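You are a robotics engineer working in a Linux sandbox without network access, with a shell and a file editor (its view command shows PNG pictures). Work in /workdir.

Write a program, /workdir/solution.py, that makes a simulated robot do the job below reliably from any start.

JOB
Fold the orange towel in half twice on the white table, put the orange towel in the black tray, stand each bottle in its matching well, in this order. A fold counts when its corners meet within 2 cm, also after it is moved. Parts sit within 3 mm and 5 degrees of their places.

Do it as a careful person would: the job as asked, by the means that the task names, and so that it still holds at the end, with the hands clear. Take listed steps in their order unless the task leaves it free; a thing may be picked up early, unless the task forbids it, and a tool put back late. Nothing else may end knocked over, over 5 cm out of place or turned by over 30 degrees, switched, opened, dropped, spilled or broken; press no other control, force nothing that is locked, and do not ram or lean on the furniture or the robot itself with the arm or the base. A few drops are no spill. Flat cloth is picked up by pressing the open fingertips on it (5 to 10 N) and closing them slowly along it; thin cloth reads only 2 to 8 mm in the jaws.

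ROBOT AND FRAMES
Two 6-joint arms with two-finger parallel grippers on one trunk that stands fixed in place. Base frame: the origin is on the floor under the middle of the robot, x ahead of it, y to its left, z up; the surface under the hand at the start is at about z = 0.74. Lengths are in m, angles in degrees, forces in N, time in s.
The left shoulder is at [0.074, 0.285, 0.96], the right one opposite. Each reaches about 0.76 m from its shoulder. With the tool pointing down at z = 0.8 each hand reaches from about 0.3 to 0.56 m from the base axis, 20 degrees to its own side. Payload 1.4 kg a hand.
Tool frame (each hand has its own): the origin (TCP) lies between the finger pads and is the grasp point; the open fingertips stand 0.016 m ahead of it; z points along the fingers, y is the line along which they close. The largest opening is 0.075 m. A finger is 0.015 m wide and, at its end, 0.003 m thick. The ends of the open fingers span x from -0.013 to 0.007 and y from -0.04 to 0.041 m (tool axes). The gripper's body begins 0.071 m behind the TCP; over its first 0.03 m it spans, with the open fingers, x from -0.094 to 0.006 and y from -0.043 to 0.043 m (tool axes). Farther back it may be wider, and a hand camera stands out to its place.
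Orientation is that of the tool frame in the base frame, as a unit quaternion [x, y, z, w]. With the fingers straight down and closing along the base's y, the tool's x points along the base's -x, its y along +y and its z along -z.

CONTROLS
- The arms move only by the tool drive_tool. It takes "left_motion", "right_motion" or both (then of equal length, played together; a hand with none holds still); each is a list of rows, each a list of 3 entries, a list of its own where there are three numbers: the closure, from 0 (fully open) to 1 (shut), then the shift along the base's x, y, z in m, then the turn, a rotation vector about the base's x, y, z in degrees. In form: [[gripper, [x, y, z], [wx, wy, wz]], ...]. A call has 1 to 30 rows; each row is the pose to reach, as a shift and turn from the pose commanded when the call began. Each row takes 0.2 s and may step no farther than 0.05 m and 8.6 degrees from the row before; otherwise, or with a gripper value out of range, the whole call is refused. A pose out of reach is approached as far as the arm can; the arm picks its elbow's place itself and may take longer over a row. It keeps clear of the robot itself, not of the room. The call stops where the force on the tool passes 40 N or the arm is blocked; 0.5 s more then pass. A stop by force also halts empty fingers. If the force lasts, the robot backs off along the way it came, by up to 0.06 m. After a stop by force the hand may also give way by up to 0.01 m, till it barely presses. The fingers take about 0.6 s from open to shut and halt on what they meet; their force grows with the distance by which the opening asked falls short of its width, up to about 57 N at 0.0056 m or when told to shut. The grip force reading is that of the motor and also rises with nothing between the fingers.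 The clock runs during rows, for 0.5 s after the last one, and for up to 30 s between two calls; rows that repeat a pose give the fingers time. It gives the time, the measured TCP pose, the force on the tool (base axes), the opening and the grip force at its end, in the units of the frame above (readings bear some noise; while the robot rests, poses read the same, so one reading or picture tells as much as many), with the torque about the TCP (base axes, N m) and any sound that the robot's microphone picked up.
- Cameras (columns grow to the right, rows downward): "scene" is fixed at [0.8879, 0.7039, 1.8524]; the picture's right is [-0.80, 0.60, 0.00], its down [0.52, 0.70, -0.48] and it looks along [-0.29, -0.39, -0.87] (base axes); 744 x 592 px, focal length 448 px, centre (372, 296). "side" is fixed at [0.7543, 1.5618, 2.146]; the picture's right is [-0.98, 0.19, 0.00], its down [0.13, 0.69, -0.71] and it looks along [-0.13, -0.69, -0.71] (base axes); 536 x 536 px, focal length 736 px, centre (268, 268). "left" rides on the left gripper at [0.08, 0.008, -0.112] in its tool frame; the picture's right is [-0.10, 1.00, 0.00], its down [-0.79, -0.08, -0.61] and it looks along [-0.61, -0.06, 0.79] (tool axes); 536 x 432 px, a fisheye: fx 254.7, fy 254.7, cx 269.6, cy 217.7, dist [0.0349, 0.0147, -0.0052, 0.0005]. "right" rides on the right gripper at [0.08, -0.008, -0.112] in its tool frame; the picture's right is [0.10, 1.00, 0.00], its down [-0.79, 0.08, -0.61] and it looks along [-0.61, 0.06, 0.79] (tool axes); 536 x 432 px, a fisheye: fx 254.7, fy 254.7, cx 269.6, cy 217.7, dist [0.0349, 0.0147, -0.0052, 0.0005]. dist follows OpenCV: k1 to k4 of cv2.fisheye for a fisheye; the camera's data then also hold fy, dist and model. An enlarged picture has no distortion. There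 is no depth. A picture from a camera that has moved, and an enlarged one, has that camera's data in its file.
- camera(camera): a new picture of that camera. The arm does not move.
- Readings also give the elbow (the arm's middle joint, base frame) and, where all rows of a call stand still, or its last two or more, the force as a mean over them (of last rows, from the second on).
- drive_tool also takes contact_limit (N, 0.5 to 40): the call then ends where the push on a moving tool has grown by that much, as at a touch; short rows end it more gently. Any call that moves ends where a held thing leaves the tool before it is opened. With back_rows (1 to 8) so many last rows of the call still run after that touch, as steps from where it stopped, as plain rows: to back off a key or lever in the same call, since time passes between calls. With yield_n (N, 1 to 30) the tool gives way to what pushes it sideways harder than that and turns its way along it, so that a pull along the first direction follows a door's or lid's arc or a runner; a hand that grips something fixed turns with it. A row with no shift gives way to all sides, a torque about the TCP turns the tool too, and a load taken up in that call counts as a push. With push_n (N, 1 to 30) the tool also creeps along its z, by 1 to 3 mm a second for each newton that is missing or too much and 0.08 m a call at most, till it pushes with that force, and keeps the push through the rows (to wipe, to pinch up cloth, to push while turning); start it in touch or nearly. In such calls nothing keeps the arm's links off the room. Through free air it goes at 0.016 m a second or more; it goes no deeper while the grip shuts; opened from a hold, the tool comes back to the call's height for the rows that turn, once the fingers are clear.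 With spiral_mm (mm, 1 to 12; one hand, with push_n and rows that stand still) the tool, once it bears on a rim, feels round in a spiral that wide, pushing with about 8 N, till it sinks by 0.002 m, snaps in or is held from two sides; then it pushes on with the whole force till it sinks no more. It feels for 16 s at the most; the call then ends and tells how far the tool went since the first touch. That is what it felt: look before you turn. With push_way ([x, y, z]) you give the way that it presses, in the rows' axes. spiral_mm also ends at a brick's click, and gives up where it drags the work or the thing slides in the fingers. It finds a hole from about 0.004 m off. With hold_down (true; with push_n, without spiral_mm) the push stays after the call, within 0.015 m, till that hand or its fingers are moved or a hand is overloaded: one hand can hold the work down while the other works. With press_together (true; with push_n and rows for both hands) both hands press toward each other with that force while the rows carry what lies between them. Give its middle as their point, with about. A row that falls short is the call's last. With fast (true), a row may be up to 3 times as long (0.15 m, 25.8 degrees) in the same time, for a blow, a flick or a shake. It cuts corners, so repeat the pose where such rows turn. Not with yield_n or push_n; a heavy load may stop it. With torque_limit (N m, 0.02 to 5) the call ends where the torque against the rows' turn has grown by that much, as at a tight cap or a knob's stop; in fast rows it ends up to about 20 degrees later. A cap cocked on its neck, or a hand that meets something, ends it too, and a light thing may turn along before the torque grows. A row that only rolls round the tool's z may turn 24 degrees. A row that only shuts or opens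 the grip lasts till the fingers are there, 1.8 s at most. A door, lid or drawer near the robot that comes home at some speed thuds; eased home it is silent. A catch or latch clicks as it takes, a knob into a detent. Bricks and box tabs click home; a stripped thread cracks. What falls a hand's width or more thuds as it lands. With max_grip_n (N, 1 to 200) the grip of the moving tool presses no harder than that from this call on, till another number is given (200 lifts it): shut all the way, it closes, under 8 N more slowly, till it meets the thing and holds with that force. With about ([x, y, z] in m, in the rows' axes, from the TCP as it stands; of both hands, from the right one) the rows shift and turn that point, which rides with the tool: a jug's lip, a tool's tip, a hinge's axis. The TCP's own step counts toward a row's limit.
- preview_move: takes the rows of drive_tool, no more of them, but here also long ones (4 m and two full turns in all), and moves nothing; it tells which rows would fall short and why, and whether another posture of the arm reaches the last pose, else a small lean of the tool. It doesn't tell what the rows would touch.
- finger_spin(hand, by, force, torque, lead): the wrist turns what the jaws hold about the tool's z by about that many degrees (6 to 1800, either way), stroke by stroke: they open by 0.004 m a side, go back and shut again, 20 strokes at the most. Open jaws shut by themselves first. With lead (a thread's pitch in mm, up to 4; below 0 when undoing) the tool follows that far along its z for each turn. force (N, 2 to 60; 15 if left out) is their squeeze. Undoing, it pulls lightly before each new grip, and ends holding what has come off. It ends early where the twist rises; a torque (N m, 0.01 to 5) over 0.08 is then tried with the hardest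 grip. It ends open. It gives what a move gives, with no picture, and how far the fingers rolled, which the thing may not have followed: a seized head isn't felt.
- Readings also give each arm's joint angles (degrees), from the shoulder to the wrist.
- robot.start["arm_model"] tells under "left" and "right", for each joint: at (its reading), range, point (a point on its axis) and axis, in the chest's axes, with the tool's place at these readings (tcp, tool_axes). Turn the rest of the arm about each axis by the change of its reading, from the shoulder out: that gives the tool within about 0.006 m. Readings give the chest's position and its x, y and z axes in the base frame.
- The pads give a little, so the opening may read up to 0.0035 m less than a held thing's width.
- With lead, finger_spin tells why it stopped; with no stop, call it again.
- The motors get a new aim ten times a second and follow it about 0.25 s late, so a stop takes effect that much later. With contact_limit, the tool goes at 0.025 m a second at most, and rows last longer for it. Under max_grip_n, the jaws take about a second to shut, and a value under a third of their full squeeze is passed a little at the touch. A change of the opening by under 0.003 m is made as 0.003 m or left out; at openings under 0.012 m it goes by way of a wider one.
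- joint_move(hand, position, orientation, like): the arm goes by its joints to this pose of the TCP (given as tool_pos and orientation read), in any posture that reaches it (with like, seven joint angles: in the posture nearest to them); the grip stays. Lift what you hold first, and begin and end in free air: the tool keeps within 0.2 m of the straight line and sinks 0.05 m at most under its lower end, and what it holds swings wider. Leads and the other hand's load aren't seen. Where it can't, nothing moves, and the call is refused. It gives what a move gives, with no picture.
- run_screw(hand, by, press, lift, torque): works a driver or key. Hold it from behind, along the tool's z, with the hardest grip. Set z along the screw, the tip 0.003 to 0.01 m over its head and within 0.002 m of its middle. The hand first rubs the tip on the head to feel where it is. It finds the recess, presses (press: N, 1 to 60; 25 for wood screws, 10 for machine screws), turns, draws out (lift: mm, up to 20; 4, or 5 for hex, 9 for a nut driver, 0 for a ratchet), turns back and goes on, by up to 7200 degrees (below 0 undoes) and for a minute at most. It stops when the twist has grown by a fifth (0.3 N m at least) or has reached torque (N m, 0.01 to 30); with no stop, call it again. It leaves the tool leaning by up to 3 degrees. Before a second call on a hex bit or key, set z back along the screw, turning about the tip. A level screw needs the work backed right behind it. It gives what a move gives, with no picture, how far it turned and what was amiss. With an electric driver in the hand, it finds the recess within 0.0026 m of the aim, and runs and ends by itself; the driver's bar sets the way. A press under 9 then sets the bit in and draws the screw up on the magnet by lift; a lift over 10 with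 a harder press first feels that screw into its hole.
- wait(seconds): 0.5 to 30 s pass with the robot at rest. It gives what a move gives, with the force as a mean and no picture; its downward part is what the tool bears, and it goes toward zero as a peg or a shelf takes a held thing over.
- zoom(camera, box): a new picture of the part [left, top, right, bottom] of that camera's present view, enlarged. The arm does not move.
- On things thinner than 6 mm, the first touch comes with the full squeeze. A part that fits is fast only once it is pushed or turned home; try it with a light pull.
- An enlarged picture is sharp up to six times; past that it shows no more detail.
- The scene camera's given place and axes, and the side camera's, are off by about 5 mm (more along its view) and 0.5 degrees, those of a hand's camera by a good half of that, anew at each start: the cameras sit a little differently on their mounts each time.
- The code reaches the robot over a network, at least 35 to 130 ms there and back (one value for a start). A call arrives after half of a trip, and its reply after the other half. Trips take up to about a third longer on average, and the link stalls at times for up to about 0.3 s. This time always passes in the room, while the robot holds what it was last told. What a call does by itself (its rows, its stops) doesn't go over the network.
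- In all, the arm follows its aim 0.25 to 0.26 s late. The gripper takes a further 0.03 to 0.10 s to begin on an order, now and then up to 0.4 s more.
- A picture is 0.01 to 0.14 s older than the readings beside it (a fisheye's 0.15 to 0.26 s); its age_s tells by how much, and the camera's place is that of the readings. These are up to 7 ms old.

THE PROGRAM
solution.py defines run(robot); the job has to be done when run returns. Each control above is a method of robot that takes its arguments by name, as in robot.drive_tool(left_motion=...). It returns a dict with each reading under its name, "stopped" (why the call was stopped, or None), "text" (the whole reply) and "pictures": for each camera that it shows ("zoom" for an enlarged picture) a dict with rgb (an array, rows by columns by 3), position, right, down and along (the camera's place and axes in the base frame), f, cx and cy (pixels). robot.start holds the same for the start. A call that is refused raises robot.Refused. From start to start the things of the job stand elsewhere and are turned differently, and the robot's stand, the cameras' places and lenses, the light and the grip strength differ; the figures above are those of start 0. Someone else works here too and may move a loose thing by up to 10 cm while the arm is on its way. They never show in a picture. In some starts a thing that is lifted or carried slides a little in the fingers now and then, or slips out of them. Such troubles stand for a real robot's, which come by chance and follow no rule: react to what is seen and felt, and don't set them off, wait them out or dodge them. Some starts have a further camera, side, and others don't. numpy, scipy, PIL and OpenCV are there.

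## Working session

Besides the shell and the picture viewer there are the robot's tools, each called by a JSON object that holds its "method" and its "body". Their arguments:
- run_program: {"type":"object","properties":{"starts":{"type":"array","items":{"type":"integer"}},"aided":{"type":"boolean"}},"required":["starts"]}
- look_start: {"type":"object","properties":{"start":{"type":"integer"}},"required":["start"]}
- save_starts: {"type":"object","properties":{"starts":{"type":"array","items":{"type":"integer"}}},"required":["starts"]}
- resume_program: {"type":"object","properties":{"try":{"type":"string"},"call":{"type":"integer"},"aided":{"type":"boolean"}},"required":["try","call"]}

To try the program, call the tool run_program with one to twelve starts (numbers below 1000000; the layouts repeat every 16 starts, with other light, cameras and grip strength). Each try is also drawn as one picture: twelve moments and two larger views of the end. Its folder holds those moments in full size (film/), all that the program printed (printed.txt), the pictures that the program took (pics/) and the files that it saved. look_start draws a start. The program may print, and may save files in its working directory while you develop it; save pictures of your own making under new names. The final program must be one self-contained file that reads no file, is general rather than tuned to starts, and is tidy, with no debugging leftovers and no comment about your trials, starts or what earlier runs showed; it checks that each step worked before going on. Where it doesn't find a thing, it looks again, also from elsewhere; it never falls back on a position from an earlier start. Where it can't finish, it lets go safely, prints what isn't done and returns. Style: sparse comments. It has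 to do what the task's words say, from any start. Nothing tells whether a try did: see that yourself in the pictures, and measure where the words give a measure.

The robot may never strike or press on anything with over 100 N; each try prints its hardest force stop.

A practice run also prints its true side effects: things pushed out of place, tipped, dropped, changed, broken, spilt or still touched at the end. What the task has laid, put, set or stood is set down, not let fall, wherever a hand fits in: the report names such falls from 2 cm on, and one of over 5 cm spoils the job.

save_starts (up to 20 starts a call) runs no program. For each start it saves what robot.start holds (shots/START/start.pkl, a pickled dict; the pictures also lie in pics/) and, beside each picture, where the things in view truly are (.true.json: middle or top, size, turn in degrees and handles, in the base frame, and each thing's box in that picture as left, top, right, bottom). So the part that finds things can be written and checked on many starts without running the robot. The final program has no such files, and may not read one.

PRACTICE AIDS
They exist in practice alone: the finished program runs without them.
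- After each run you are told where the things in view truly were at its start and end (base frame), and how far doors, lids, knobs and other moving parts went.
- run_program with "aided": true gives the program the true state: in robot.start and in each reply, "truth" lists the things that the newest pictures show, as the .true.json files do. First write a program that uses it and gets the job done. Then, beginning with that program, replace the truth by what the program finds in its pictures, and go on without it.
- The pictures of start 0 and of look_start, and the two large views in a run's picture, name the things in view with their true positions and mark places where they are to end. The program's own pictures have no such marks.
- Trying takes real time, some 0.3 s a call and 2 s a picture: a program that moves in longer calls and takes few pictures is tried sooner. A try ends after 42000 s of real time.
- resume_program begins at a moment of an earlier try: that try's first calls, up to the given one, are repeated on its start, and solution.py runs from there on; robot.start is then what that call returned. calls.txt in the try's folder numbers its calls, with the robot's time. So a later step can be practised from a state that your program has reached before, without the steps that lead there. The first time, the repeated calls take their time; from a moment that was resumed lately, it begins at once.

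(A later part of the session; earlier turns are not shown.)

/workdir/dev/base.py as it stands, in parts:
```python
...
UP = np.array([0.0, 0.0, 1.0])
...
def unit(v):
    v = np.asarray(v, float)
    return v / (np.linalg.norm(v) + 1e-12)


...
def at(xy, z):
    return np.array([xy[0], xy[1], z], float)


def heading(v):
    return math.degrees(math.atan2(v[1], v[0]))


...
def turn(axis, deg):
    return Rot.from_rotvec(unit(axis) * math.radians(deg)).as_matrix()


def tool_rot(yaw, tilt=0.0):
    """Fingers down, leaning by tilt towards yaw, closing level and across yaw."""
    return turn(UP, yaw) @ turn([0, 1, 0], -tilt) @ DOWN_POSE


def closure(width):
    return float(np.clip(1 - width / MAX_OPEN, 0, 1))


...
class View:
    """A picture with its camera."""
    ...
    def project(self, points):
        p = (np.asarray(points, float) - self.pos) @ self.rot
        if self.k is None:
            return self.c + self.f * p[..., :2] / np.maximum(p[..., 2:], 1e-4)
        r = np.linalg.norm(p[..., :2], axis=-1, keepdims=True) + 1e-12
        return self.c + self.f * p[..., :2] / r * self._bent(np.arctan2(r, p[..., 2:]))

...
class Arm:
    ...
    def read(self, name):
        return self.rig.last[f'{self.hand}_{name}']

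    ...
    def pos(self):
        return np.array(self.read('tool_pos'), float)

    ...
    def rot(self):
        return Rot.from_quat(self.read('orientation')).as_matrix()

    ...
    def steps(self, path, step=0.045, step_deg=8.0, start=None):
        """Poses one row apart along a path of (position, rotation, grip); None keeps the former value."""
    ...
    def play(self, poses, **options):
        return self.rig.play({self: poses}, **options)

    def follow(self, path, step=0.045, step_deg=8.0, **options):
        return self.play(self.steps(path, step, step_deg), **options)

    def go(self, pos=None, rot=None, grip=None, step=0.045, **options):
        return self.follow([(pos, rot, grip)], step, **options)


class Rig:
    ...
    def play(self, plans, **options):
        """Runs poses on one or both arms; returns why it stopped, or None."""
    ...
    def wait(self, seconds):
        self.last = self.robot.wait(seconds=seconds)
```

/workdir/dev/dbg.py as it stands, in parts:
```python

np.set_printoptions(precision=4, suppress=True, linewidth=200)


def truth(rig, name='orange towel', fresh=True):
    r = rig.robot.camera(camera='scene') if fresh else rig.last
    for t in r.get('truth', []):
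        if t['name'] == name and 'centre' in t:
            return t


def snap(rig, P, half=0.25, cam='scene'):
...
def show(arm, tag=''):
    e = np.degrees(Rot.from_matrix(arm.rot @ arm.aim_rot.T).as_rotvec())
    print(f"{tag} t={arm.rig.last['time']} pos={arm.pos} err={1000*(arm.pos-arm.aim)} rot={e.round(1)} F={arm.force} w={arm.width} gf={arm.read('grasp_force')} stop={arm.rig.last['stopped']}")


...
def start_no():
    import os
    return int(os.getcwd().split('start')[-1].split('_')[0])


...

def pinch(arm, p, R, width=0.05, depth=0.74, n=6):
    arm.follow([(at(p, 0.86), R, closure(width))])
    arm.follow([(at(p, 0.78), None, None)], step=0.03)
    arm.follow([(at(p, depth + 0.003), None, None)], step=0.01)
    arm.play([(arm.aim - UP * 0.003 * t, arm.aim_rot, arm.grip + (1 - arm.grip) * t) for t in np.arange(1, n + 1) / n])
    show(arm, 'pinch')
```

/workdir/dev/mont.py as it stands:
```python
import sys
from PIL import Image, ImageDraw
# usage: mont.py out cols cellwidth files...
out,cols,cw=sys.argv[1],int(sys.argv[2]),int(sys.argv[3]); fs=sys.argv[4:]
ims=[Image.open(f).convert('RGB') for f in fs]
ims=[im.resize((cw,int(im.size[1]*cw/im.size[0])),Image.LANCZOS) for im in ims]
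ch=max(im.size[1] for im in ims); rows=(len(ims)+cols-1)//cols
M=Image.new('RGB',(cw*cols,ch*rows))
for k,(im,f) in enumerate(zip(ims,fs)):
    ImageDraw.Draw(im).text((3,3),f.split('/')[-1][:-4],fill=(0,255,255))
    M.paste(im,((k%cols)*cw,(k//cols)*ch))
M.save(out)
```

{"method": "run_program", "body": {"starts": [2,18,34,50,66,82], "aided": true}}

```text
start 2: the program ran to its end; ended at 29 s after 16 calls; force stops 0; side effects: none; picture: runs/005_start2/film.png
truly, at the start (base frame, m): orange towel middle [0.401, 0.299, 0.761], its own corners [[0.381, 0.376, 0.743], [0.305, 0.28, 0.743], [0.555, 0.202, 0.746], [0.42, 0.399, 0.753]], 31% lying open; white table top [0.5, 0.165, 0.74], turned -90.0 degrees; black tray top [0.32, -0.058, 0.744], turned -90.0 degrees; glaze bottle middle [0.23, -0.24, 0.795], turned -153.0 degrees; polish bottle middle [0.319, -0.304, 0.795], turned 35.0 degrees; sealant bottle middle [0.592, -0.2, 0.79], turned -62.0 degrees; compound bottle middle [0.459, -0.337, 0.79], turned 74.0 degrees; wax bottle middle [0.611, -0.043, 0.785], turned -3.0 degrees; black tray middle [0.32, -0.025, 0.755], turned -90.0 degrees; timing belt middle [0.38, -0.685, 0.751], turned 0.0 degrees; brown kit box lid flap middle [0.335, -0.791, 0.741], turned to 0.0 degrees (shut 90.0, open 0.0)
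truly, at the end (base frame, m): orange towel middle [0.404, 0.298, 0.759], its own corners [[0.381, 0.376, 0.743], [0.305, 0.28, 0.743], [0.562, 0.196, 0.749], [0.42, 0.399, 0.755]], 32% lying open; white table top [0.5, 0.165, 0.74], turned -90.0 degrees; black tray top [0.32, -0.058, 0.744], turned -90.0 degrees; glaze bottle middle [0.23, -0.24, 0.795], turned -153.0 degrees; polish bottle middle [0.319, -0.304, 0.795], turned 35.0 degrees; sealant bottle middle [0.592, -0.2, 0.79], turned -62.0 degrees; compound bottle middle [0.459, -0.337, 0.79], turned 74.0 degrees; wax bottle middle [0.611, -0.043, 0.785], turned -3.0 degrees; timing belt middle [0.38, -0.685, 0.751], turned 0.0 degrees; black tray middle [0.32, -0.025, 0.755], turned -90.0 degrees; brown kit box lid flap middle [0.335, -0.791, 0.741], turned to 0.0 degrees (shut 90.0, open 0.0)
truly, parts that move: brown kit box lid flap turns from 90 (shut) to 0 (open) degrees: 0 at the start, 0 to 0 on the way, 0 at the end
pinch t=13.4 pos=[0.5263 0.2194 0.766 ] err=[0. 0. 0.] rot=[0. 0. 0.] F=[-0.2  0.8 -0.5] w=0.0081 gf=0.1 stop=stopped in row 5 (left hand): the held thing left the tool; the commanded pose is now the measured one
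hang t=19.6 pos=[0.6523 0.4135 1.276 ] err=[-27.7  -6.5  -4. ] rot=[ 0.1  0.1 -1.4] F=[-2.5 -0.3 -2.8] w=0.0 gf=8.9 stop=None
  towel [[0.381, 0.376, 0.743], [0.305, 0.28, 0.743], [0.562, 0.196, 0.749], [0.42, 0.399, 0.755]] 0.32 0.803
laid t=26.2 pos=[0.1944 0.3548 0.783 ] err=[-25.6  -5.2  -7. ] rot=[-1.5  0.1  0. ] F=[ 3.7 -1.1 -1.6] w=0.0 gf=8.5 stop=None
  towel [[0.381, 0.376, 0.743], [0.305, 0.28, 0.743], [0.562, 0.196, 0.749], [0.42, 0.399, 0.755]] 0.32 0.803
wall 47.58667349815369

start 18: the program ran to its end; ended at 34 s after 16 calls; force stops 0; side effects: none; picture: runs/005_start18/film.png
truly, at the start (base frame, m): orange towel middle [0.401, 0.299, 0.761], its own corners [[0.381, 0.376, 0.743], [0.305, 0.28, 0.743], [0.555, 0.202, 0.746], [0.42, 0.399, 0.753]], 31% lying open; white table top [0.5, 0.165, 0.74], turned -90.0 degrees; black tray top [0.32, -0.058, 0.744], turned -90.0 degrees; glaze bottle middle [0.23, -0.24, 0.795], turned -153.0 degrees; polish bottle middle [0.319, -0.304, 0.795], turned 35.0 degrees; sealant bottle middle [0.592, -0.2, 0.79], turned -62.0 degrees; compound bottle middle [0.459, -0.337, 0.79], turned 74.0 degrees; wax bottle middle [0.611, -0.043, 0.785], turned -3.0 degrees; black tray middle [0.32, -0.025, 0.755], turned -90.0 degrees
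truly, at the end (base frame, m): orange towel middle [0.424, 0.38, 0.752], its own corners [[0.262, 0.535, 0.743], [0.443, 0.453, 0.745], [0.615, 0.252, 0.743], [0.426, 0.444, 0.748]], 43% lying open; white table top [0.5, 0.165, 0.74], turned -90.0 degrees; black tray top [0.32, -0.058, 0.744], turned -90.0 degrees; glaze bottle middle [0.23, -0.24, 0.795], turned -153.0 degrees; polish bottle middle [0.319, -0.304, 0.795], turned 35.0 degrees; sealant bottle middle [0.592, -0.2, 0.79], turned -62.0 degrees; compound bottle middle [0.459, -0.337, 0.79], turned 74.0 degrees; wax bottle middle [0.611, -0.043, 0.785], turned -3.0 degrees; black tray middle [0.32, -0.025, 0.755], turned -90.0 degrees
pinch t=13.0 pos=[0.5236 0.2216 0.7604] err=[ 2.4456 -1.7184 20.4   ] rot=[-0.2 -0.6  0.3] F=[-2.5  0.4  6.7] w=0.008 gf=7.5 stop=None
hang t=19.8 pos=[0.2215 0.6185 1.2713] err=[ 1.5 -1.5 -8.7] rot=[-1.3  1.  -1.1] F=[ 0.6 -1.6 -4.3] w=0.003 gf=43.9 stop=None
  towel [[0.22, 0.614, 0.777], [0.243, 0.723, 0.943], [0.245, 0.653, 1.281], [0.225, 0.681, 0.939]] 0.1 1.281
laid t=28.2 pos=[0.6006 0.256  0.794 ] err=[0.6 6.  4. ] rot=[ 0.  -0.1  0.9] F=[ 9.3 -0.5  0. ] w=0.0024 gf=40.2 stop=None
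  towel [[0.262, 0.535, 0.743], [0.443, 0.453, 0.745], [0.615, 0.252, 0.743], [0.426, 0.444, 0.748]] 0.43 0.776
wall 90.58384108543396

start 34: the program ran to its end; ended at 33 s after 16 calls; force stops 0; side effects: none; picture: runs/005_start34/film.png
truly, at the start (base frame, m): orange towel middle [0.401, 0.299, 0.761], its own corners [[0.381, 0.376, 0.743], [0.305, 0.28, 0.743], [0.555, 0.202, 0.746], [0.42, 0.399, 0.753]], 31% lying open; white table top [0.5, 0.165, 0.74], turned -90.0 degrees; black tray top [0.32, -0.058, 0.744], turned -90.0 degrees; glaze bottle middle [0.23, -0.24, 0.795], turned -153.0 degrees; polish bottle middle [0.319, -0.304, 0.795], turned 35.0 degrees; sealant bottle middle [0.592, -0.2, 0.79], turned -62.0 degrees; compound bottle middle [0.459, -0.337, 0.79], turned 74.0 degrees; wax bottle middle [0.611, -0.043, 0.785], turned -3.0 degrees; black tray middle [0.32, -0.025, 0.755], turned -90.0 degrees
truly, at the end (base frame, m): orange towel middle [0.363, 0.394, 0.754], its own corners [[0.387, 0.62, 0.743], [0.465, 0.451, 0.751], [0.365, 0.152, 0.743], [0.418, 0.451, 0.772]], 37% lying open; white table top [0.5, 0.165, 0.74], turned -90.0 degrees; black tray top [0.32, -0.058, 0.744], turned -90.0 degrees; glaze bottle middle [0.23, -0.24, 0.795], turned -153.0 degrees; polish bottle middle [0.319, -0.304, 0.795], turned 35.0 degrees; sealant bottle middle [0.592, -0.2, 0.79], turned -62.0 degrees; compound bottle middle [0.459, -0.337, 0.79], turned 74.0 degrees; wax bottle middle [0.611, -0.043, 0.785], turned -3.0 degrees; black tray middle [0.32, -0.025, 0.755], turned -90.0 degrees
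pinch t=13.1 pos=[0.5242 0.2225 0.7604] err=[ 3.0456 -0.8184 20.4   ] rot=[ 0.  -0.8  0.2] F=[ 0.1 -0.6  8.1] w=0.0076 gf=6.3 stop=None
hang t=19.6 pos=[0.4526 0.6567 1.271 ] err=[ 2.6 -3.3 -9. ] rot=[-0.8  0.9 -1.1] F=[-4.3 -4.6 -5.7] w=0.0025 gf=40.9 stop=None
  towel [[0.456, 0.629, 0.777], [0.529, 0.723, 0.929], [0.505, 0.685, 1.269], [0.492, 0.706, 0.937]] 0.11 1.269
laid t=27.8 pos=[0.3503 0.1816 0.7912] err=[0.3 1.6 1.2] rot=[ 0.2 -0.5  0.7] F=[-2.1  1.   0.5] w=0.0025 gf=41.4 stop=None
  towel [[0.387, 0.62, 0.743], [0.465, 0.451, 0.751], [0.365, 0.152, 0.743], [0.418, 0.451, 0.772]] 0.37 0.784
wall 87.54207968711853

start 50: the program ran to its end; ended at 26 s after 16 calls; force stops 0; side effects: none; picture: runs/005_start50/film.png
truly, at the start (base frame, m): orange towel middle [0.401, 0.299, 0.761], its own corners [[0.381, 0.376, 0.743], [0.305, 0.28, 0.743], [0.555, 0.202, 0.746], [0.42, 0.399, 0.753]], 31% lying open; white table top [0.5, 0.165, 0.74], turned -90.0 degrees; black tray top [0.32, -0.058, 0.744], turned -90.0 degrees; glaze bottle middle [0.23, -0.24, 0.795], turned -153.0 degrees; polish bottle middle [0.319, -0.304, 0.795], turned 35.0 degrees; sealant bottle middle [0.592, -0.2, 0.79], turned -62.0 degrees; compound bottle middle [0.459, -0.337, 0.79], turned 74.0 degrees; wax bottle middle [0.611, -0.043, 0.785], turned -3.0 degrees; black tray middle [0.32, -0.025, 0.755], turned -90.0 degrees; timing belt middle [0.38, -0.685, 0.751], turned 0.0 degrees; brown kit box lid flap middle [0.335, -0.791, 0.741], turned to 0.0 degrees (shut 90.0, open 0.0)
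truly, at the end (base frame, m): orange towel middle [0.405, 0.297, 0.759], its own corners [[0.381, 0.375, 0.743], [0.305, 0.28, 0.743], [0.558, 0.2, 0.746], [0.419, 0.397, 0.754]], 32% lying open; white table top [0.5, 0.165, 0.74], turned -90.0 degrees; black tray top [0.32, -0.058, 0.744], turned -90.0 degrees; glaze bottle middle [0.23, -0.24, 0.795], turned -153.0 degrees; polish bottle middle [0.319, -0.304, 0.795], turned 35.0 degrees; sealant bottle middle [0.592, -0.2, 0.79], turned -62.0 degrees; compound bottle middle [0.459, -0.337, 0.79], turned 74.0 degrees; wax bottle middle [0.611, -0.043, 0.785], turned -3.0 degrees; timing belt middle [0.38, -0.685, 0.751], turned 0.0 degrees; brown kit box lid flap middle [0.335, -0.791, 0.741], turned to 0.0 degrees (shut 90.0, open 0.0); black tray middle [0.32, -0.025, 0.755], turned -90.0 degrees
truly, parts that move: brown kit box lid flap turns from 90 (shut) to 0 (open) degrees: 0 at the start, 0 to 0 on the way, 0 at the end
pinch t=9.2 pos=[0.5319 0.2206 0.7616] err=[10.7456 -2.7184 21.6   ] rot=[-0.9 -2.2  0. ] F=[ 1.1 -0.3  7.8] w=0.0 gf=37.1 stop=None
hang t=16.1 pos=[0.6489 0.4097 1.278 ] err=[-31.1 -10.3  -2. ] rot=[ 0.4  0.6 -1.7] F=[-2.  -0.5 -1.3] w=0.0 gf=36.8 stop=None
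  towel [[0.381, 0.375, 0.743], [0.305, 0.28, 0.743], [0.558, 0.2, 0.746], [0.419, 0.397, 0.754]] 0.32 0.803
laid t=22.8 pos=[0.198  0.3507 0.7895] err=[-22.   -9.3  -0.5] rot=[-1.1 -1.1 -0.9] F=[-0.8 -0.7  0.5] w=0.0 gf=36.7 stop=None
  towel [[0.381, 0.375, 0.743], [0.305, 0.28, 0.743], [0.558, 0.2, 0.746], [0.419, 0.397, 0.754]] 0.32 0.803
wall 38.626150131225586

start 66: the program ran to its end; ended at 38 s after 16 calls; force stops 0; side effects: none; picture: runs/005_start66/film.png
truly, at the start (base frame, m): orange towel middle [0.401, 0.299, 0.761], its own corners [[0.381, 0.376, 0.743], [0.305, 0.28, 0.743], [0.555, 0.202, 0.746], [0.42, 0.399, 0.753]], 31% lying open; white table top [0.5, 0.165, 0.74], turned -90.0 degrees; black tray top [0.32, -0.058, 0.744], turned -90.0 degrees; glaze bottle middle [0.23, -0.24, 0.795], turned -153.0 degrees; polish bottle middle [0.319, -0.304, 0.795], turned 35.0 degrees; sealant bottle middle [0.592, -0.2, 0.79], turned -62.0 degrees; compound bottle middle [0.459, -0.337, 0.79], turned 74.0 degrees; wax bottle middle [0.611, -0.043, 0.785], turned -3.0 degrees; black tray middle [0.32, -0.025, 0.755], turned -90.0 degrees; timing belt middle [0.38, -0.685, 0.751], turned 0.0 degrees; brown kit box lid flap middle [0.335, -0.791, 0.741], turned to 0.0 degrees (shut 90.0, open 0.0)
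truly, at the end (base frame, m): orange towel middle [0.406, 0.296, 0.759], its own corners [[0.381, 0.375, 0.743], [0.305, 0.28, 0.743], [0.565, 0.2, 0.746], [0.418, 0.396, 0.756]], 33% lying open; white table top [0.5, 0.165, 0.74], turned -90.0 degrees; black tray top [0.32, -0.058, 0.744], turned -90.0 degrees; glaze bottle middle [0.23, -0.24, 0.795], turned -153.0 degrees; polish bottle middle [0.319, -0.304, 0.795], turned 35.0 degrees; sealant bottle middle [0.592, -0.2, 0.79], turned -62.0 degrees; compound bottle middle [0.459, -0.337, 0.79], turned 74.0 degrees; wax bottle middle [0.611, -0.043, 0.785], turned -3.0 degrees; timing belt middle [0.38, -0.685, 0.751], turned 0.0 degrees; brown kit box lid flap middle [0.335, -0.791, 0.741], turned to 0.0 degrees (shut 90.0, open 0.0)
truly, parts that move: brown kit box lid flap turns from 90 (shut) to 0 (open) degrees: 0 at the start, 0 to 0 on the way, 0 at the end
pinch t=18.0 pos=[0.5318 0.22   0.7612] err=[10.6456 -3.3184 21.2   ] rot=[-0.6 -2.5 -0.2] F=[ 0.5 -0.2  7.1] w=0.0062 gf=5.4 stop=None
hang t=24.9 pos=[0.2215 0.6202 1.2773] err=[ 1.5  0.2 -2.7] rot=[-0.1  0.4 -0.4] F=[2.7 0.6 2.5] w=0.0 gf=31.5 stop=None
  towel [[0.381, 0.375, 0.743], [0.305, 0.28, 0.743], [0.565, 0.2, 0.746], [0.418, 0.396, 0.756]] 0.33 0.803
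laid t=33.0 pos=[0.6012 0.253  0.794 ] err=[1.2 3.  4. ] rot=[ 0.1 -0.3  0.2] F=[ 5.1 -0.6 -0.1] w=0.0 gf=32.1 stop=None
  towel [[0.381, 0.375, 0.743], [0.305, 0.28, 0.743], [0.565, 0.2, 0.746], [0.418, 0.396, 0.756]] 0.33 0.803
wall 74.76462769508362

start 82: the program ran to its end; ended at 33 s after 16 calls; force stops 0; side effects: none; picture: runs/005_start82/film.png
truly, at the start (base frame, m): orange towel middle [0.401, 0.299, 0.761], its own corners [[0.381, 0.376, 0.743], [0.305, 0.28, 0.743], [0.555, 0.202, 0.746], [0.42, 0.399, 0.753]], 31% lying open; white table top [0.5, 0.165, 0.74], turned -90.0 degrees; black tray top [0.32, -0.058, 0.744], turned -90.0 degrees; glaze bottle middle [0.23, -0.24, 0.795], turned -153.0 degrees; polish bottle middle [0.319, -0.304, 0.795], turned 35.0 degrees; sealant bottle middle [0.592, -0.2, 0.79], turned -62.0 degrees; compound bottle middle [0.459, -0.337, 0.79], turned 74.0 degrees; wax bottle middle [0.611, -0.043, 0.785], turned -3.0 degrees; black tray middle [0.32, -0.025, 0.755], turned -90.0 degrees
truly, at the end (base frame, m): orange towel middle [0.404, 0.297, 0.759], its own corners [[0.381, 0.375, 0.743], [0.305, 0.28, 0.743], [0.558, 0.201, 0.746], [0.419, 0.397, 0.754]], 32% lying open; white table top [0.5, 0.165, 0.74], turned -90.0 degrees; black tray top [0.32, -0.058, 0.744], turned -90.0 degrees; glaze bottle middle [0.23, -0.24, 0.795], turned -153.0 degrees; polish bottle middle [0.319, -0.304, 0.795], turned 35.0 degrees; sealant bottle middle [0.592, -0.2, 0.79], turned -62.0 degrees; compound bottle middle [0.459, -0.337, 0.79], turned 74.0 degrees; wax bottle middle [0.611, -0.043, 0.785], turned -3.0 degrees; black tray middle [0.32, -0.025, 0.755], turned -90.0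 degrees
pinch t=13.7 pos=[0.53   0.2203 0.7616] err=[ 8.8456 -3.0184 21.6   ] rot=[-0.6 -2.  -0.2] F=[-0.9  0.1  7.3] w=0.0 gf=28.0 stop=None
hang t=20.6 pos=[0.4487 0.6575 1.2807] err=[-1.3 -2.5  0.7] rot=[ 0.1  0.1 -0.3] F=[-3.8 -3.3 -4.8] w=0.0 gf=27.4 stop=None
  towel [[0.381, 0.375, 0.743], [0.305, 0.28, 0.743], [0.558, 0.201, 0.746], [0.419, 0.397, 0.754]] 0.32 0.803
laid t=28.6 pos=[0.3493 0.1811 0.7895] err=[-0.7  1.1 -0.5] rot=[ 0.  -0.4  0.5] F=[-4.9  2.2  1.4] w=0.0 gf=27.7 stop=None
  towel [[0.381, 0.375, 0.743], [0.305, 0.28, 0.743], [0.558, 0.201, 0.746], [0.419, 0.397, 0.754]] 0.32 0.803
wall 55.81062316894531
```

```bash
cd /workdir; ls runs; python3 dev/mont.py /tmp/m.png 4 450 $(for r in $(ls -d runs/*/ | tail -6); do ls $r/pics/*zoom.png; done)
```

```text
002_start3
003_start2
004_start2
005_start18
005_start2
005_start34
005_start50
005_start66
005_start82
```

View /tmp/m.png

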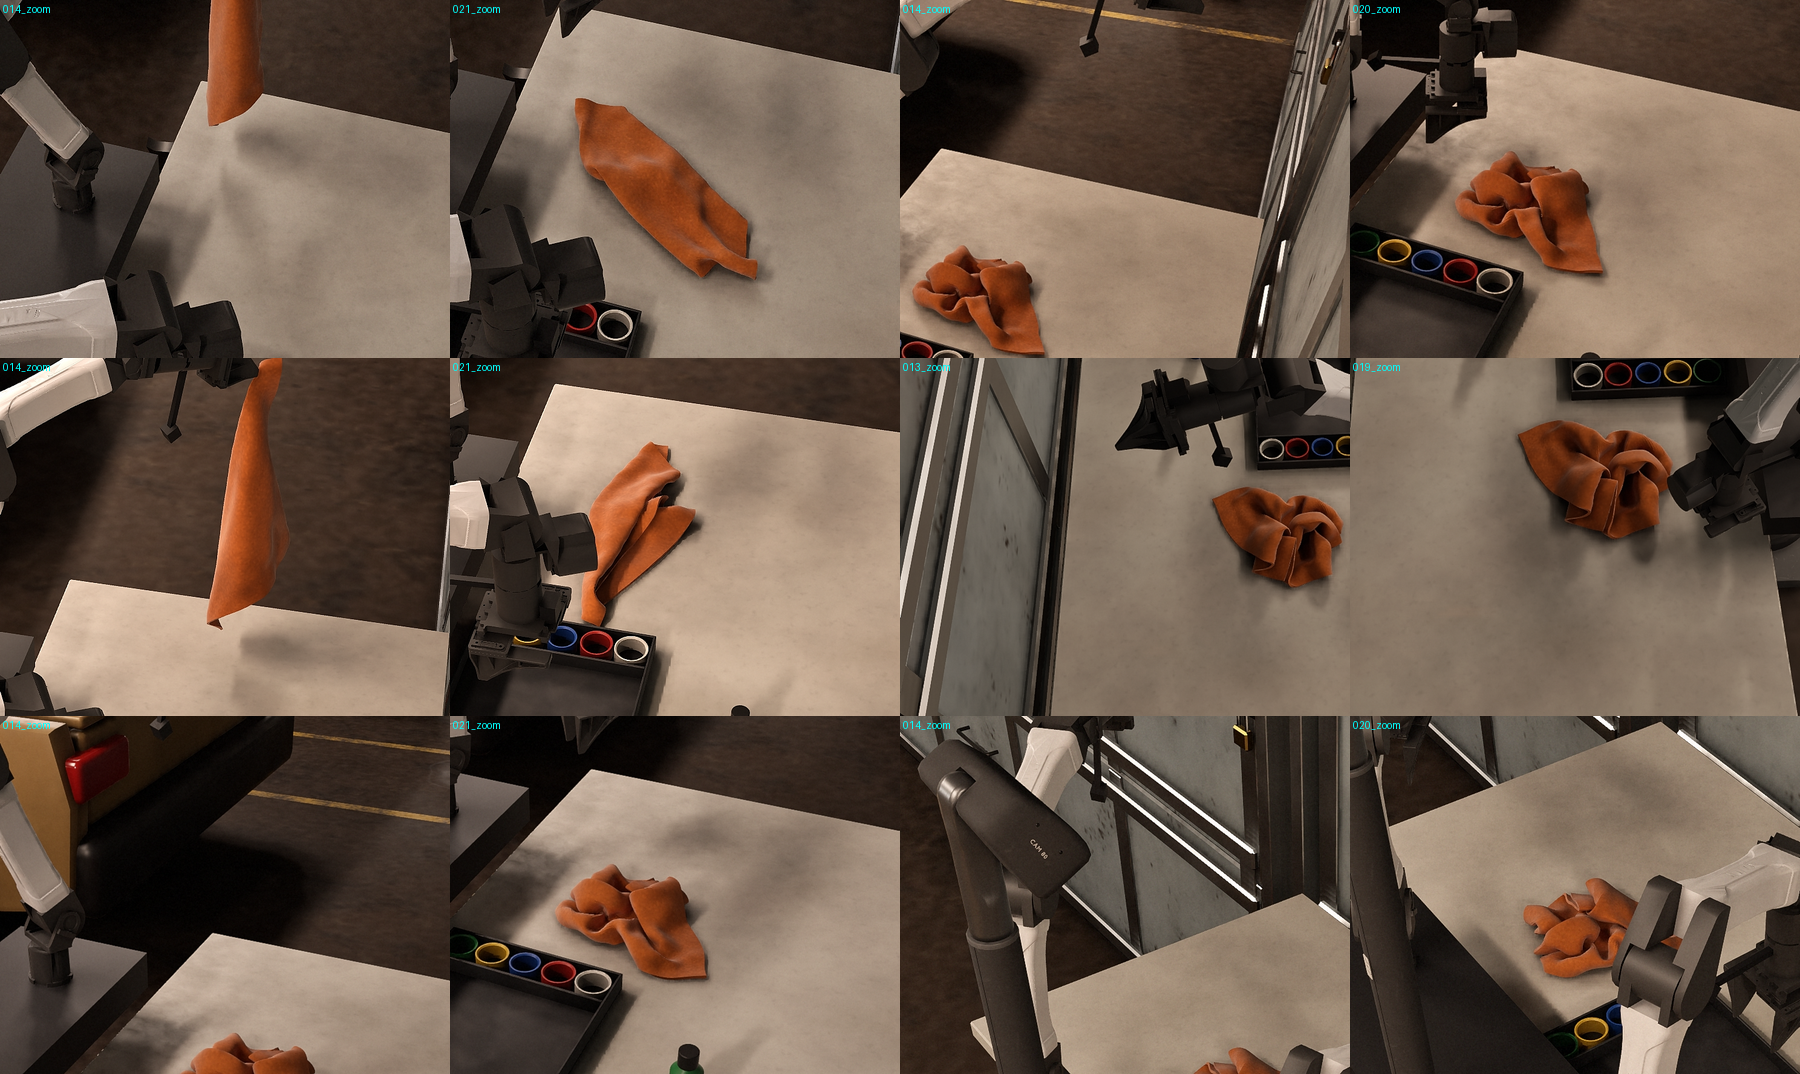

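{"method": "save_starts", "body": {"starts": [18,34,50,66,82,100,101,103,105,107,108,109,110,111,115,120,122,129,134,144]}}

```text
shots/18: start.pkl, pics/000_scene.true.json, pics/000_right.true.json, pics/000_left.true.json, pics/000_side.true.json
shots/34: start.pkl, pics/000_scene.true.json, pics/000_right.true.json, pics/000_left.true.json, pics/000_side.true.json
shots/50: start.pkl, pics/000_scene.true.json, pics/000_right.true.json, pics/000_left.true.json, pics/000_side.true.json
shots/66: start.pkl, pics/000_scene.true.json, pics/000_right.true.json, pics/000_left.true.json, pics/000_side.true.json
shots/82: start.pkl, pics/000_scene.true.json, pics/000_right.true.json, pics/000_left.true.json, pics/000_side.true.json
shots/100: start.pkl, pics/000_scene.true.json, pics/000_right.true.json, pics/000_left.true.json, pics/000_side.true.json
shots/101: start.pkl, pics/000_scene.true.json, pics/000_right.true.json, pics/000_left.true.json, pics/000_side.true.json
shots/103: start.pkl, pics/000_scene.true.json, pics/000_right.true.json, pics/000_left.true.json, pics/000_side.true.json
shots/105: start.pkl, pics/000_scene.true.json, pics/000_right.true.json, pics/000_left.true.json, pics/000_side.true.json
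shots/107: start.pkl, pics/000_scene.true.json, pics/000_right.true.json, pics/000_left.true.json, pics/000_side.true.json
shots/108: start.pkl, pics/000_scene.true.json, pics/000_right.true.json, pics/000_left.true.json, pics/000_side.true.json
shots/109: start.pkl, pics/000_scene.true.json, pics/000_right.true.json, pics/000_left.true.json, pics/000_side.true.json
shots/110: start.pkl, pics/000_scene.true.json, pics/000_right.true.json, pics/000_left.true.json, pics/000_side.true.json
shots/111: start.pkl, pics/000_scene.true.json, pics/000_right.true.json, pics/000_left.true.json, pics/000_side.true.json
shots/115: start.pkl, pics/000_scene.true.json, pics/000_right.true.json, pics/000_left.true.json, pics/000_side.true.json
shots/120: start.pkl, pics/000_scene.true.json, pics/000_right.true.json, pics/000_left.true.json, pics/000_side.true.json
shots/122: start.pkl, pics/000_scene.true.json, pics/000_right.true.json, pics/000_left.true.json, pics/000_side.true.json
shots/129: start.pkl, pics/000_scene.true.json, pics/000_right.true.json, pics/000_left.true.json, pics/000_side.true.json
shots/134: start.pkl, pics/000_scene.true.json, pics/000_right.true.json, pics/000_left.true.json, pics/000_side.true.json
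shots/144: start.pkl, pics/000_scene.true.json, pics/000_right.true.json, pics/000_left.true.json, pics/000_side.true.json
```

```bash
cd /workdir; cat > dev/t_cam.py <<'EOF'
import sys,pickle,json,os,itertools; sys.path.insert(0,'dev')
from base import *
np.set_printoptions(precision=1,suppress=True,linewidth=200)
def corners(t):
    s=np.array(t['size'])/2
    return np.array(t['centre'])+np.array(list(itertools.product(*[[-a,a] for a in s])))@turn(UP,t['yaw']).T
for i in sorted(map(int,os.listdir('shots'))):
    s=pickle.load(open(f'shots/{i}/start.pkl','rb'))
    out=f"{i:3d} scene {np.round(s['pictures']['scene']['position'],2).tolist()} f{s['pictures']['scene']['f']:.0f} {'side' in s['pictures']}"
    for cam in ['left','right']:
        v=View(s['pictures'][cam]); T=[t for t in json.load(open(f'shots/{i}/pics/000_{cam}.true.json'))['things'] if 'box' in t and ('bottle' in t['name'] or 'tray' in t['name'])]
        p0,r0=v.pos.copy(),v.rot.copy()
        def res(x):
            v.pos=p0+x[:3]/1000; v.rot=Rot.from_rotvec(np.radians(x[3:])).as_matrix()@r0; o=[]
            for t in T:
                u=v.project(corners(t)); b=np.r_[u.min(0),u.max(0)]; B=np.array(t['box'])
                ok=(B>1)&(B<[534,430,534,430]); o+=list((b-B)[ok])
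            return np.r_[o,x[:3]/30]
        f=least_squares(res,np.zeros(6),loss='soft_l1')
        out+=f" | {cam} n{len(T)} {f.x} {np.abs(f.fun).mean():.1f}"
    print(out)
EOF
python3 dev/t_cam.py
```

```text
  0 scene [0.89, 0.7, 1.85] f448 True | left n5 [ 22.5 -27.5  60.4   6.1   4.2  -2.3] 4.7 | right n6 [ -4.7 -10.4  -3.5   1.9  -1.4   3.6] 3.7
  1 scene [0.78, 0.95, 1.69] f463 True | left n6 [ 6.4 -2.8 38.3  3.7  2.1 -0.9] 2.9 | right n5 [ 0.4 30.6 53.6 -4.3  3.9 -1.2] 3.2
  2 scene [0.76, -0.76, 1.67] f708 True | left n5 [16.2 -7.4 16.2  4.9  2.4  0.1] 1.7 | right n5 [-7.2 15.6 29.3 -4.3 -2.   1.2] 4.3
  3 scene [0.57, -0.95, 1.65] f663 True | left n6 [ 0.8 -5.  26.5  5.5  2.6 -2.9] 2.4 | right n4 [-15.1  48.4  72.   -9.1   0.9  -5.3] 6.5
  4 scene [0.78, 1.37, 1.65] f780 True | left n6 [ 6.4 -6.5 19.2  4.8  0.8  0.5] 2.2 | right n5 [ 2.6 53.1 70.  -4.8  4.4 -6.7] 4.5
  5 scene [0.59, -1.14, 1.95] f813 True | left n6 [  0.2  21.  -32.9  -0.8  -0.5  -2.7] 3.9 | right n4 [  5.8  45.2  82.  -10.3   3.8  -0.8] 2.1
  6 scene [0.64, -0.79, 1.84] f758 True | left n6 [14.8 26.3 -2.5 -1.5  2.9  1. ] 2.2 | right n4 [ 6.4 28.4 68.3 -4.8  2.4  0.8] 3.2
  7 scene [0.68, -0.89, 1.56] f630 True | left n6 [  0.7  11.8 -10.8   1.8  -0.4  -2.3] 3.3 | right n6 [-36.9 -23.4 -21.5   0.3  -6.7   2.6] 4.7
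  8 scene [0.6, -0.75, 1.75] f742 True | left n6 [11.5  6.3  7.7  1.3  2.  -0.4] 2.0 | right n5 [22.4 16.1 62.7 -3.1  4.5  3.4] 3.5
  9 scene [0.88, -0.9, 1.64] f593 True | left n6 [14.5  5.9  4.   1.2  2.9  0. ] 1.6 | right n6 [ 8.2 79.2 85.4 -4.7  6.2 -4.2] 2.9
 10 scene [0.8, -0.81, 1.5] f652 True | left n4 [13.2 23.8 17.5 -2.7  3.4  0.8] 2.5 | right n6 [ 1.8 29.8 13.4 -4.8 -0.8 -1.9] 2.8
 11 scene [0.68, -0.93, 1.57] f705 True | left n6 [ 5.4  9.3 16.3 -0.4  0.4 -1. ] 1.7 | right n5 [17.1 25.5 52.2 -2.1  3.2 -2.4] 2.6
 12 scene [0.99, 0.88, 1.76] f451 True | left n6 [16.1 -1.6 12.4  4.1  5.6  2.7] 3.2 | right n5 [-14.8  50.7  40.2 -11.9  -1.9  -1.1] 2.3
 13 scene [0.76, -0.86, 1.74] f648 True | left n6 [ 1.4 -2.7 -4.7 -0.2 -0.3  4.1] 1.9 | right n6 [-11.8  22.5  42.7  -5.6   0.9  -2.2] 3.8
 14 scene [0.71, -1.2, 1.75] f813 True | left n5 [ 8.3 22.7 -5.  -3.1  1.  -0.3] 1.4 | right n4 [12.  19.9 70.9 -6.5  4.4  2.2] 2.9
 15 scene [0.78, -0.67, 1.78] f590 True | left n5 [15.9 12.3  6.1  2.1  4.  -1. ] 4.3 | right n5 [ 5.5 41.  17.3 -6.5  1.2  1.2] 3.9
 18 scene [0.53, -0.52, 1.9] f652 True | left n5 [14.7 -5.  12.9  4.2  1.9  0.6] 2.6 | right n6 [ 5.8 12.5 32.6 -0.8  2.4  0.3] 3.7
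 34 scene [0.67, -1.25, 2.25] f813 True | left n5 [ 13.9 -14.3  16.1   5.    2.    0.2] 2.4 | right n6 [13.   2.7 28.   0.6  2.4  0.9] 3.9
 50 scene [0.48, 1.06, 2.2] f686 True | left n5 [ 53.7 -32.8  33.3   6.7   5.8  -1.2] 1.6 | right n4 [-2.8 18.  23.4 -3.8 -2.1  1.1] 2.7
 66 scene [0.8, -0.81, 1.59] f684 True | left n5 [ 19.2 -10.3  14.2   4.7   2.3   0.2] 1.5 | right n5 [-6.4 15.3 24.8 -4.6 -2.6  1.6] 5.4
 82 scene [-0.42, -1.11, 2.14] f813 True | left n5 [35.   4.8 15.4  3.5  3.2 -1.8] 2.8 | right n6 [ 4.6  2.  24.7  0.1  1.2  1.1] 5.6
100 scene [0.63, -0.94, 1.7] f643 True | left n6 [ 1.7 -6.6 24.6  4.9  0.3  0.7] 2.4 | right n4 [ 9.6 65.8 53.8 -8.7  3.8 -5.9] 3.1
101 scene [0.41, -1.01, 1.56] f630 True | left n6 [  1.2  35.  -49.2  -3.3  -0.6  -2.7] 4.2 | right n4 [14.8 44.3 65.8 -8.4  2.8 -0.8] 2.2
103 scene [0.83, -0.6, 1.82] f573 True | left n6 [ -3.2  23.3 -38.9  -1.1  -1.8  -1.3] 2.8 | right n6 [13.8  4.3 22.4 -0.3  3.8 -0.6] 3.8
105 scene [0.88, 0.88, 1.7] f459 True | left n6 [ 8.3  3.2 11.3  1.5  2.4  0.3] 1.5 | right n5 [-2.4 21.7 38.8 -2.1  2.7  1.2] 4.5
107 scene [0.65, -0.72, 1.82] f641 True | left n6 [-4.3  2.6 25.   0.3  0.5 -1.3] 1.3 | right n5 [ 8.4 27.9 51.9 -1.5  2.7 -3.1] 2.5
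108 scene [0.64, 0.9, 1.83] f518 True | left n5 [20.8  9.2 13.7  4.1  5.7  1.8] 1.6 | right n4 [-18.3  34.7  37.  -10.2  -2.3  -0.1] 4.5
109 scene [0.89, 0.64, 1.91] f428 True | left n6 [ 5.7 10.5  3.1 -0.8  1.4  3.8] 2.2 | right n4 [-27.4  60.9  64.5 -11.2   0.6  -6.6] 5.1
110 scene [0.45, -0.93, 1.52] f617 True | left n5 [ 5.3 15.6 13.9 -1.5  1.4  0.1] 1.0 | right n4 [ 7.2 15.8 67.6 -5.9  3.6  2.2] 2.7
111 scene [-0.22, -0.74, 2.01] f769 True | left n5 [21.7 17.3 -1.7  0.2  5.9 -0.4] 3.4 | right n6 [11.4 17.7 14.9 -2.3  1.4  1.8] 4.8
115 scene [0.67, 1.04, 1.6] f520 True | left n6 [ 4.1 -8.5 17.2  5.2  2.6 -2.8] 2.2 | right n5 [ 6.4 29.7 12.8 -3.3  0.6 -5.6] 3.4
120 scene [0.66, -0.9, 1.55] f711 True | left n6 [ 7.1 -8.2  6.2  2.8  1.   0.6] 2.2 | right n5 [ 4.3 -7.5 76.1 -3.3  2.2  5. ] 4.4
122 scene [0.8, -0.55, 1.8] f642 True | left n5 [ 7.9  2.8  2.5 -2.   1.1  2. ] 4.8 | right n6 [-4.1  9.6  8.5 -2.  -1.8 -1.5] 3.4
129 scene [0.73, -0.81, 1.78] f684 True | left n6 [ 5.6 -7.8 48.7  4.1  2.6 -0.4] 2.6 | right n4 [-4.7 75.5 61.1 -9.9  4.6 -6.7] 1.8
134 scene [0.87, -0.77, 1.73] f610 True | left n6 [10.4 13.2  2.6  1.1  2.   1.8] 3.8 | right n6 [14.2  0.9 27.2 -0.1  5.3 -0.1] 5.7
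144 scene [0.44, -0.8, 1.76] f592 True | left n4 [33.4 10.2 42.5  1.2  5.  -2.9] 2.9 | right n5 [-1.2  8.2 37.8 -2.5 -0.5  3.4] 5.5
```

```bash
cd /workdir; python3 - <<'EOF'
s=open('dev/dbg.py').read()
s=s.replace("np.set_printoptions(precision=4, suppress=True, linewidth=200)","""np.set_printoptions(precision=4, suppress=True, linewidth=200)
_log = open('log.txt', 'a', buffering=1)
_print = print


def print(*a, **k):
    _print(*a, **k, file=_log)
""")
s=s[:s.index('def pinch(')]+'''def pinch(arm, p, R, width=0.06, depth=0.74, n=5):
    arm.follow([(at(p, 0.86), R, closure(width))])
    arm.play(arm.steps([(at(p, 0.78), None, None)], step=0.03) + [(at(p, z), R, arm.grip) for z in np.linspace(0.77, depth, 4)])
    show(arm, 'press'); print('   torque', arm.rot.T @ arm.read('wrist_torque'))
    ws = []
    for t in np.arange(1, n + 1) / n:
        pass
    arm.play([(arm.aim, arm.aim_rot, arm.grip + (1 - arm.grip) * t) for t in np.arange(1, n + 1) / n])
    show(arm, 'pinch')
    arm.go(at(p, 0.82), step=0.02)
    show(arm, 'lifted')
    return arm.width > 0.0008


def top_view(rig, c):
    L = rig.left
    L.go(at([max(0.25, c[0] - 0.17), c[1]], 1.06), tool_rot(0, 18), 0)
    rig.wait(0.5)
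    r = rig.robot.camera(camera='left')
    for t in r.get('truth', []):
        if t['name'] == 'orange towel':
            print('  towel', t['own_corners'], t['lies_open'], t['top_z'])
            return t
'''
open('dev/dbg.py','w').write(s)
EOF
cat > dev/e2.py <<'EOF'

def run(robot):
    v = start_no() // 16
    rig = Rig(robot); L = rig.left
    rig.right.go([0.2, -0.45, 1.0], tool_rot(-30, 0))
    tb = [t for t in robot.start['truth'] if t['name'] == 'white table'][0]['top']
    o = np.array([tb[0] - 0.355, tb[1] - 0.035])
    dyaw, inset, side, width = [(0, 0.045, 0, 0.06), (90, 0.05, 0, 0.07), (45, 0.045, 0, 0.06), (-45, 0.045, 0, 0.06), (0, 0.03, 0, 0.075), (90, 0.025, 0, 0.07), (45, 0.075, -0.04, 0.06), (-45, 0.075, -0.04, 0.06)][v]
    for k in range(3):
        T = truth(rig); C = np.array(T['own_corners']); c = np.array(T['centre'])
        d = unit(c[:2] - C[2][:2])
        p = C[2][:2] + d * inset + side * np.array([-d[1], d[0]])
        yaw = heading(-d) + dyaw
        R = tool_rot(yaw, 5)
        L.go(at(p, 0.9), R)
        if pinch(L, p, R, width, 0.74 - 0.008 * k):
            break
    else:
        return
    robot.camera(camera='left')
    a, b = o + [0.10, 0.50], o + [0.45, 0.10]
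    L.follow([(at([0.45, 0.35], 1.05), turn([0, 1, 0], -45) @ R, None), (at([0.45, 0.35], 1.28), turn([0, 1, 0], -80) @ R, None)], step=0.04); show(L, 'hang')
    rig.wait(1)
    snap(rig, [0.45, 0.35, 1.02], 0.3)
    L.go(at(a, 1.28), turn(UP, 30) @ turn([0, 1, 0], -80) @ R)
    path = []
    for t in np.linspace(0.1, 1, 10):
        q = at(a + (b - a) * t, 1.25 + (0.79 - 1.25) * min(1, t * 1.1))
        path.append((q, turn(UP, 30 * (1 - t)) @ turn([0, 1, 0], -max(20, 80 * (1 - t))) @ R, None))
    L.follow(path, step=0.035); show(L, 'laid')
    L.go(grip=0.3)
    L.go(L.aim + UP * 0.15)
    top_view(rig, o + [0.25, 0.3])
EOF
cat dev/base.py dev/dbg.py dev/e2.py > solution.py
```

```text
(no output)
```

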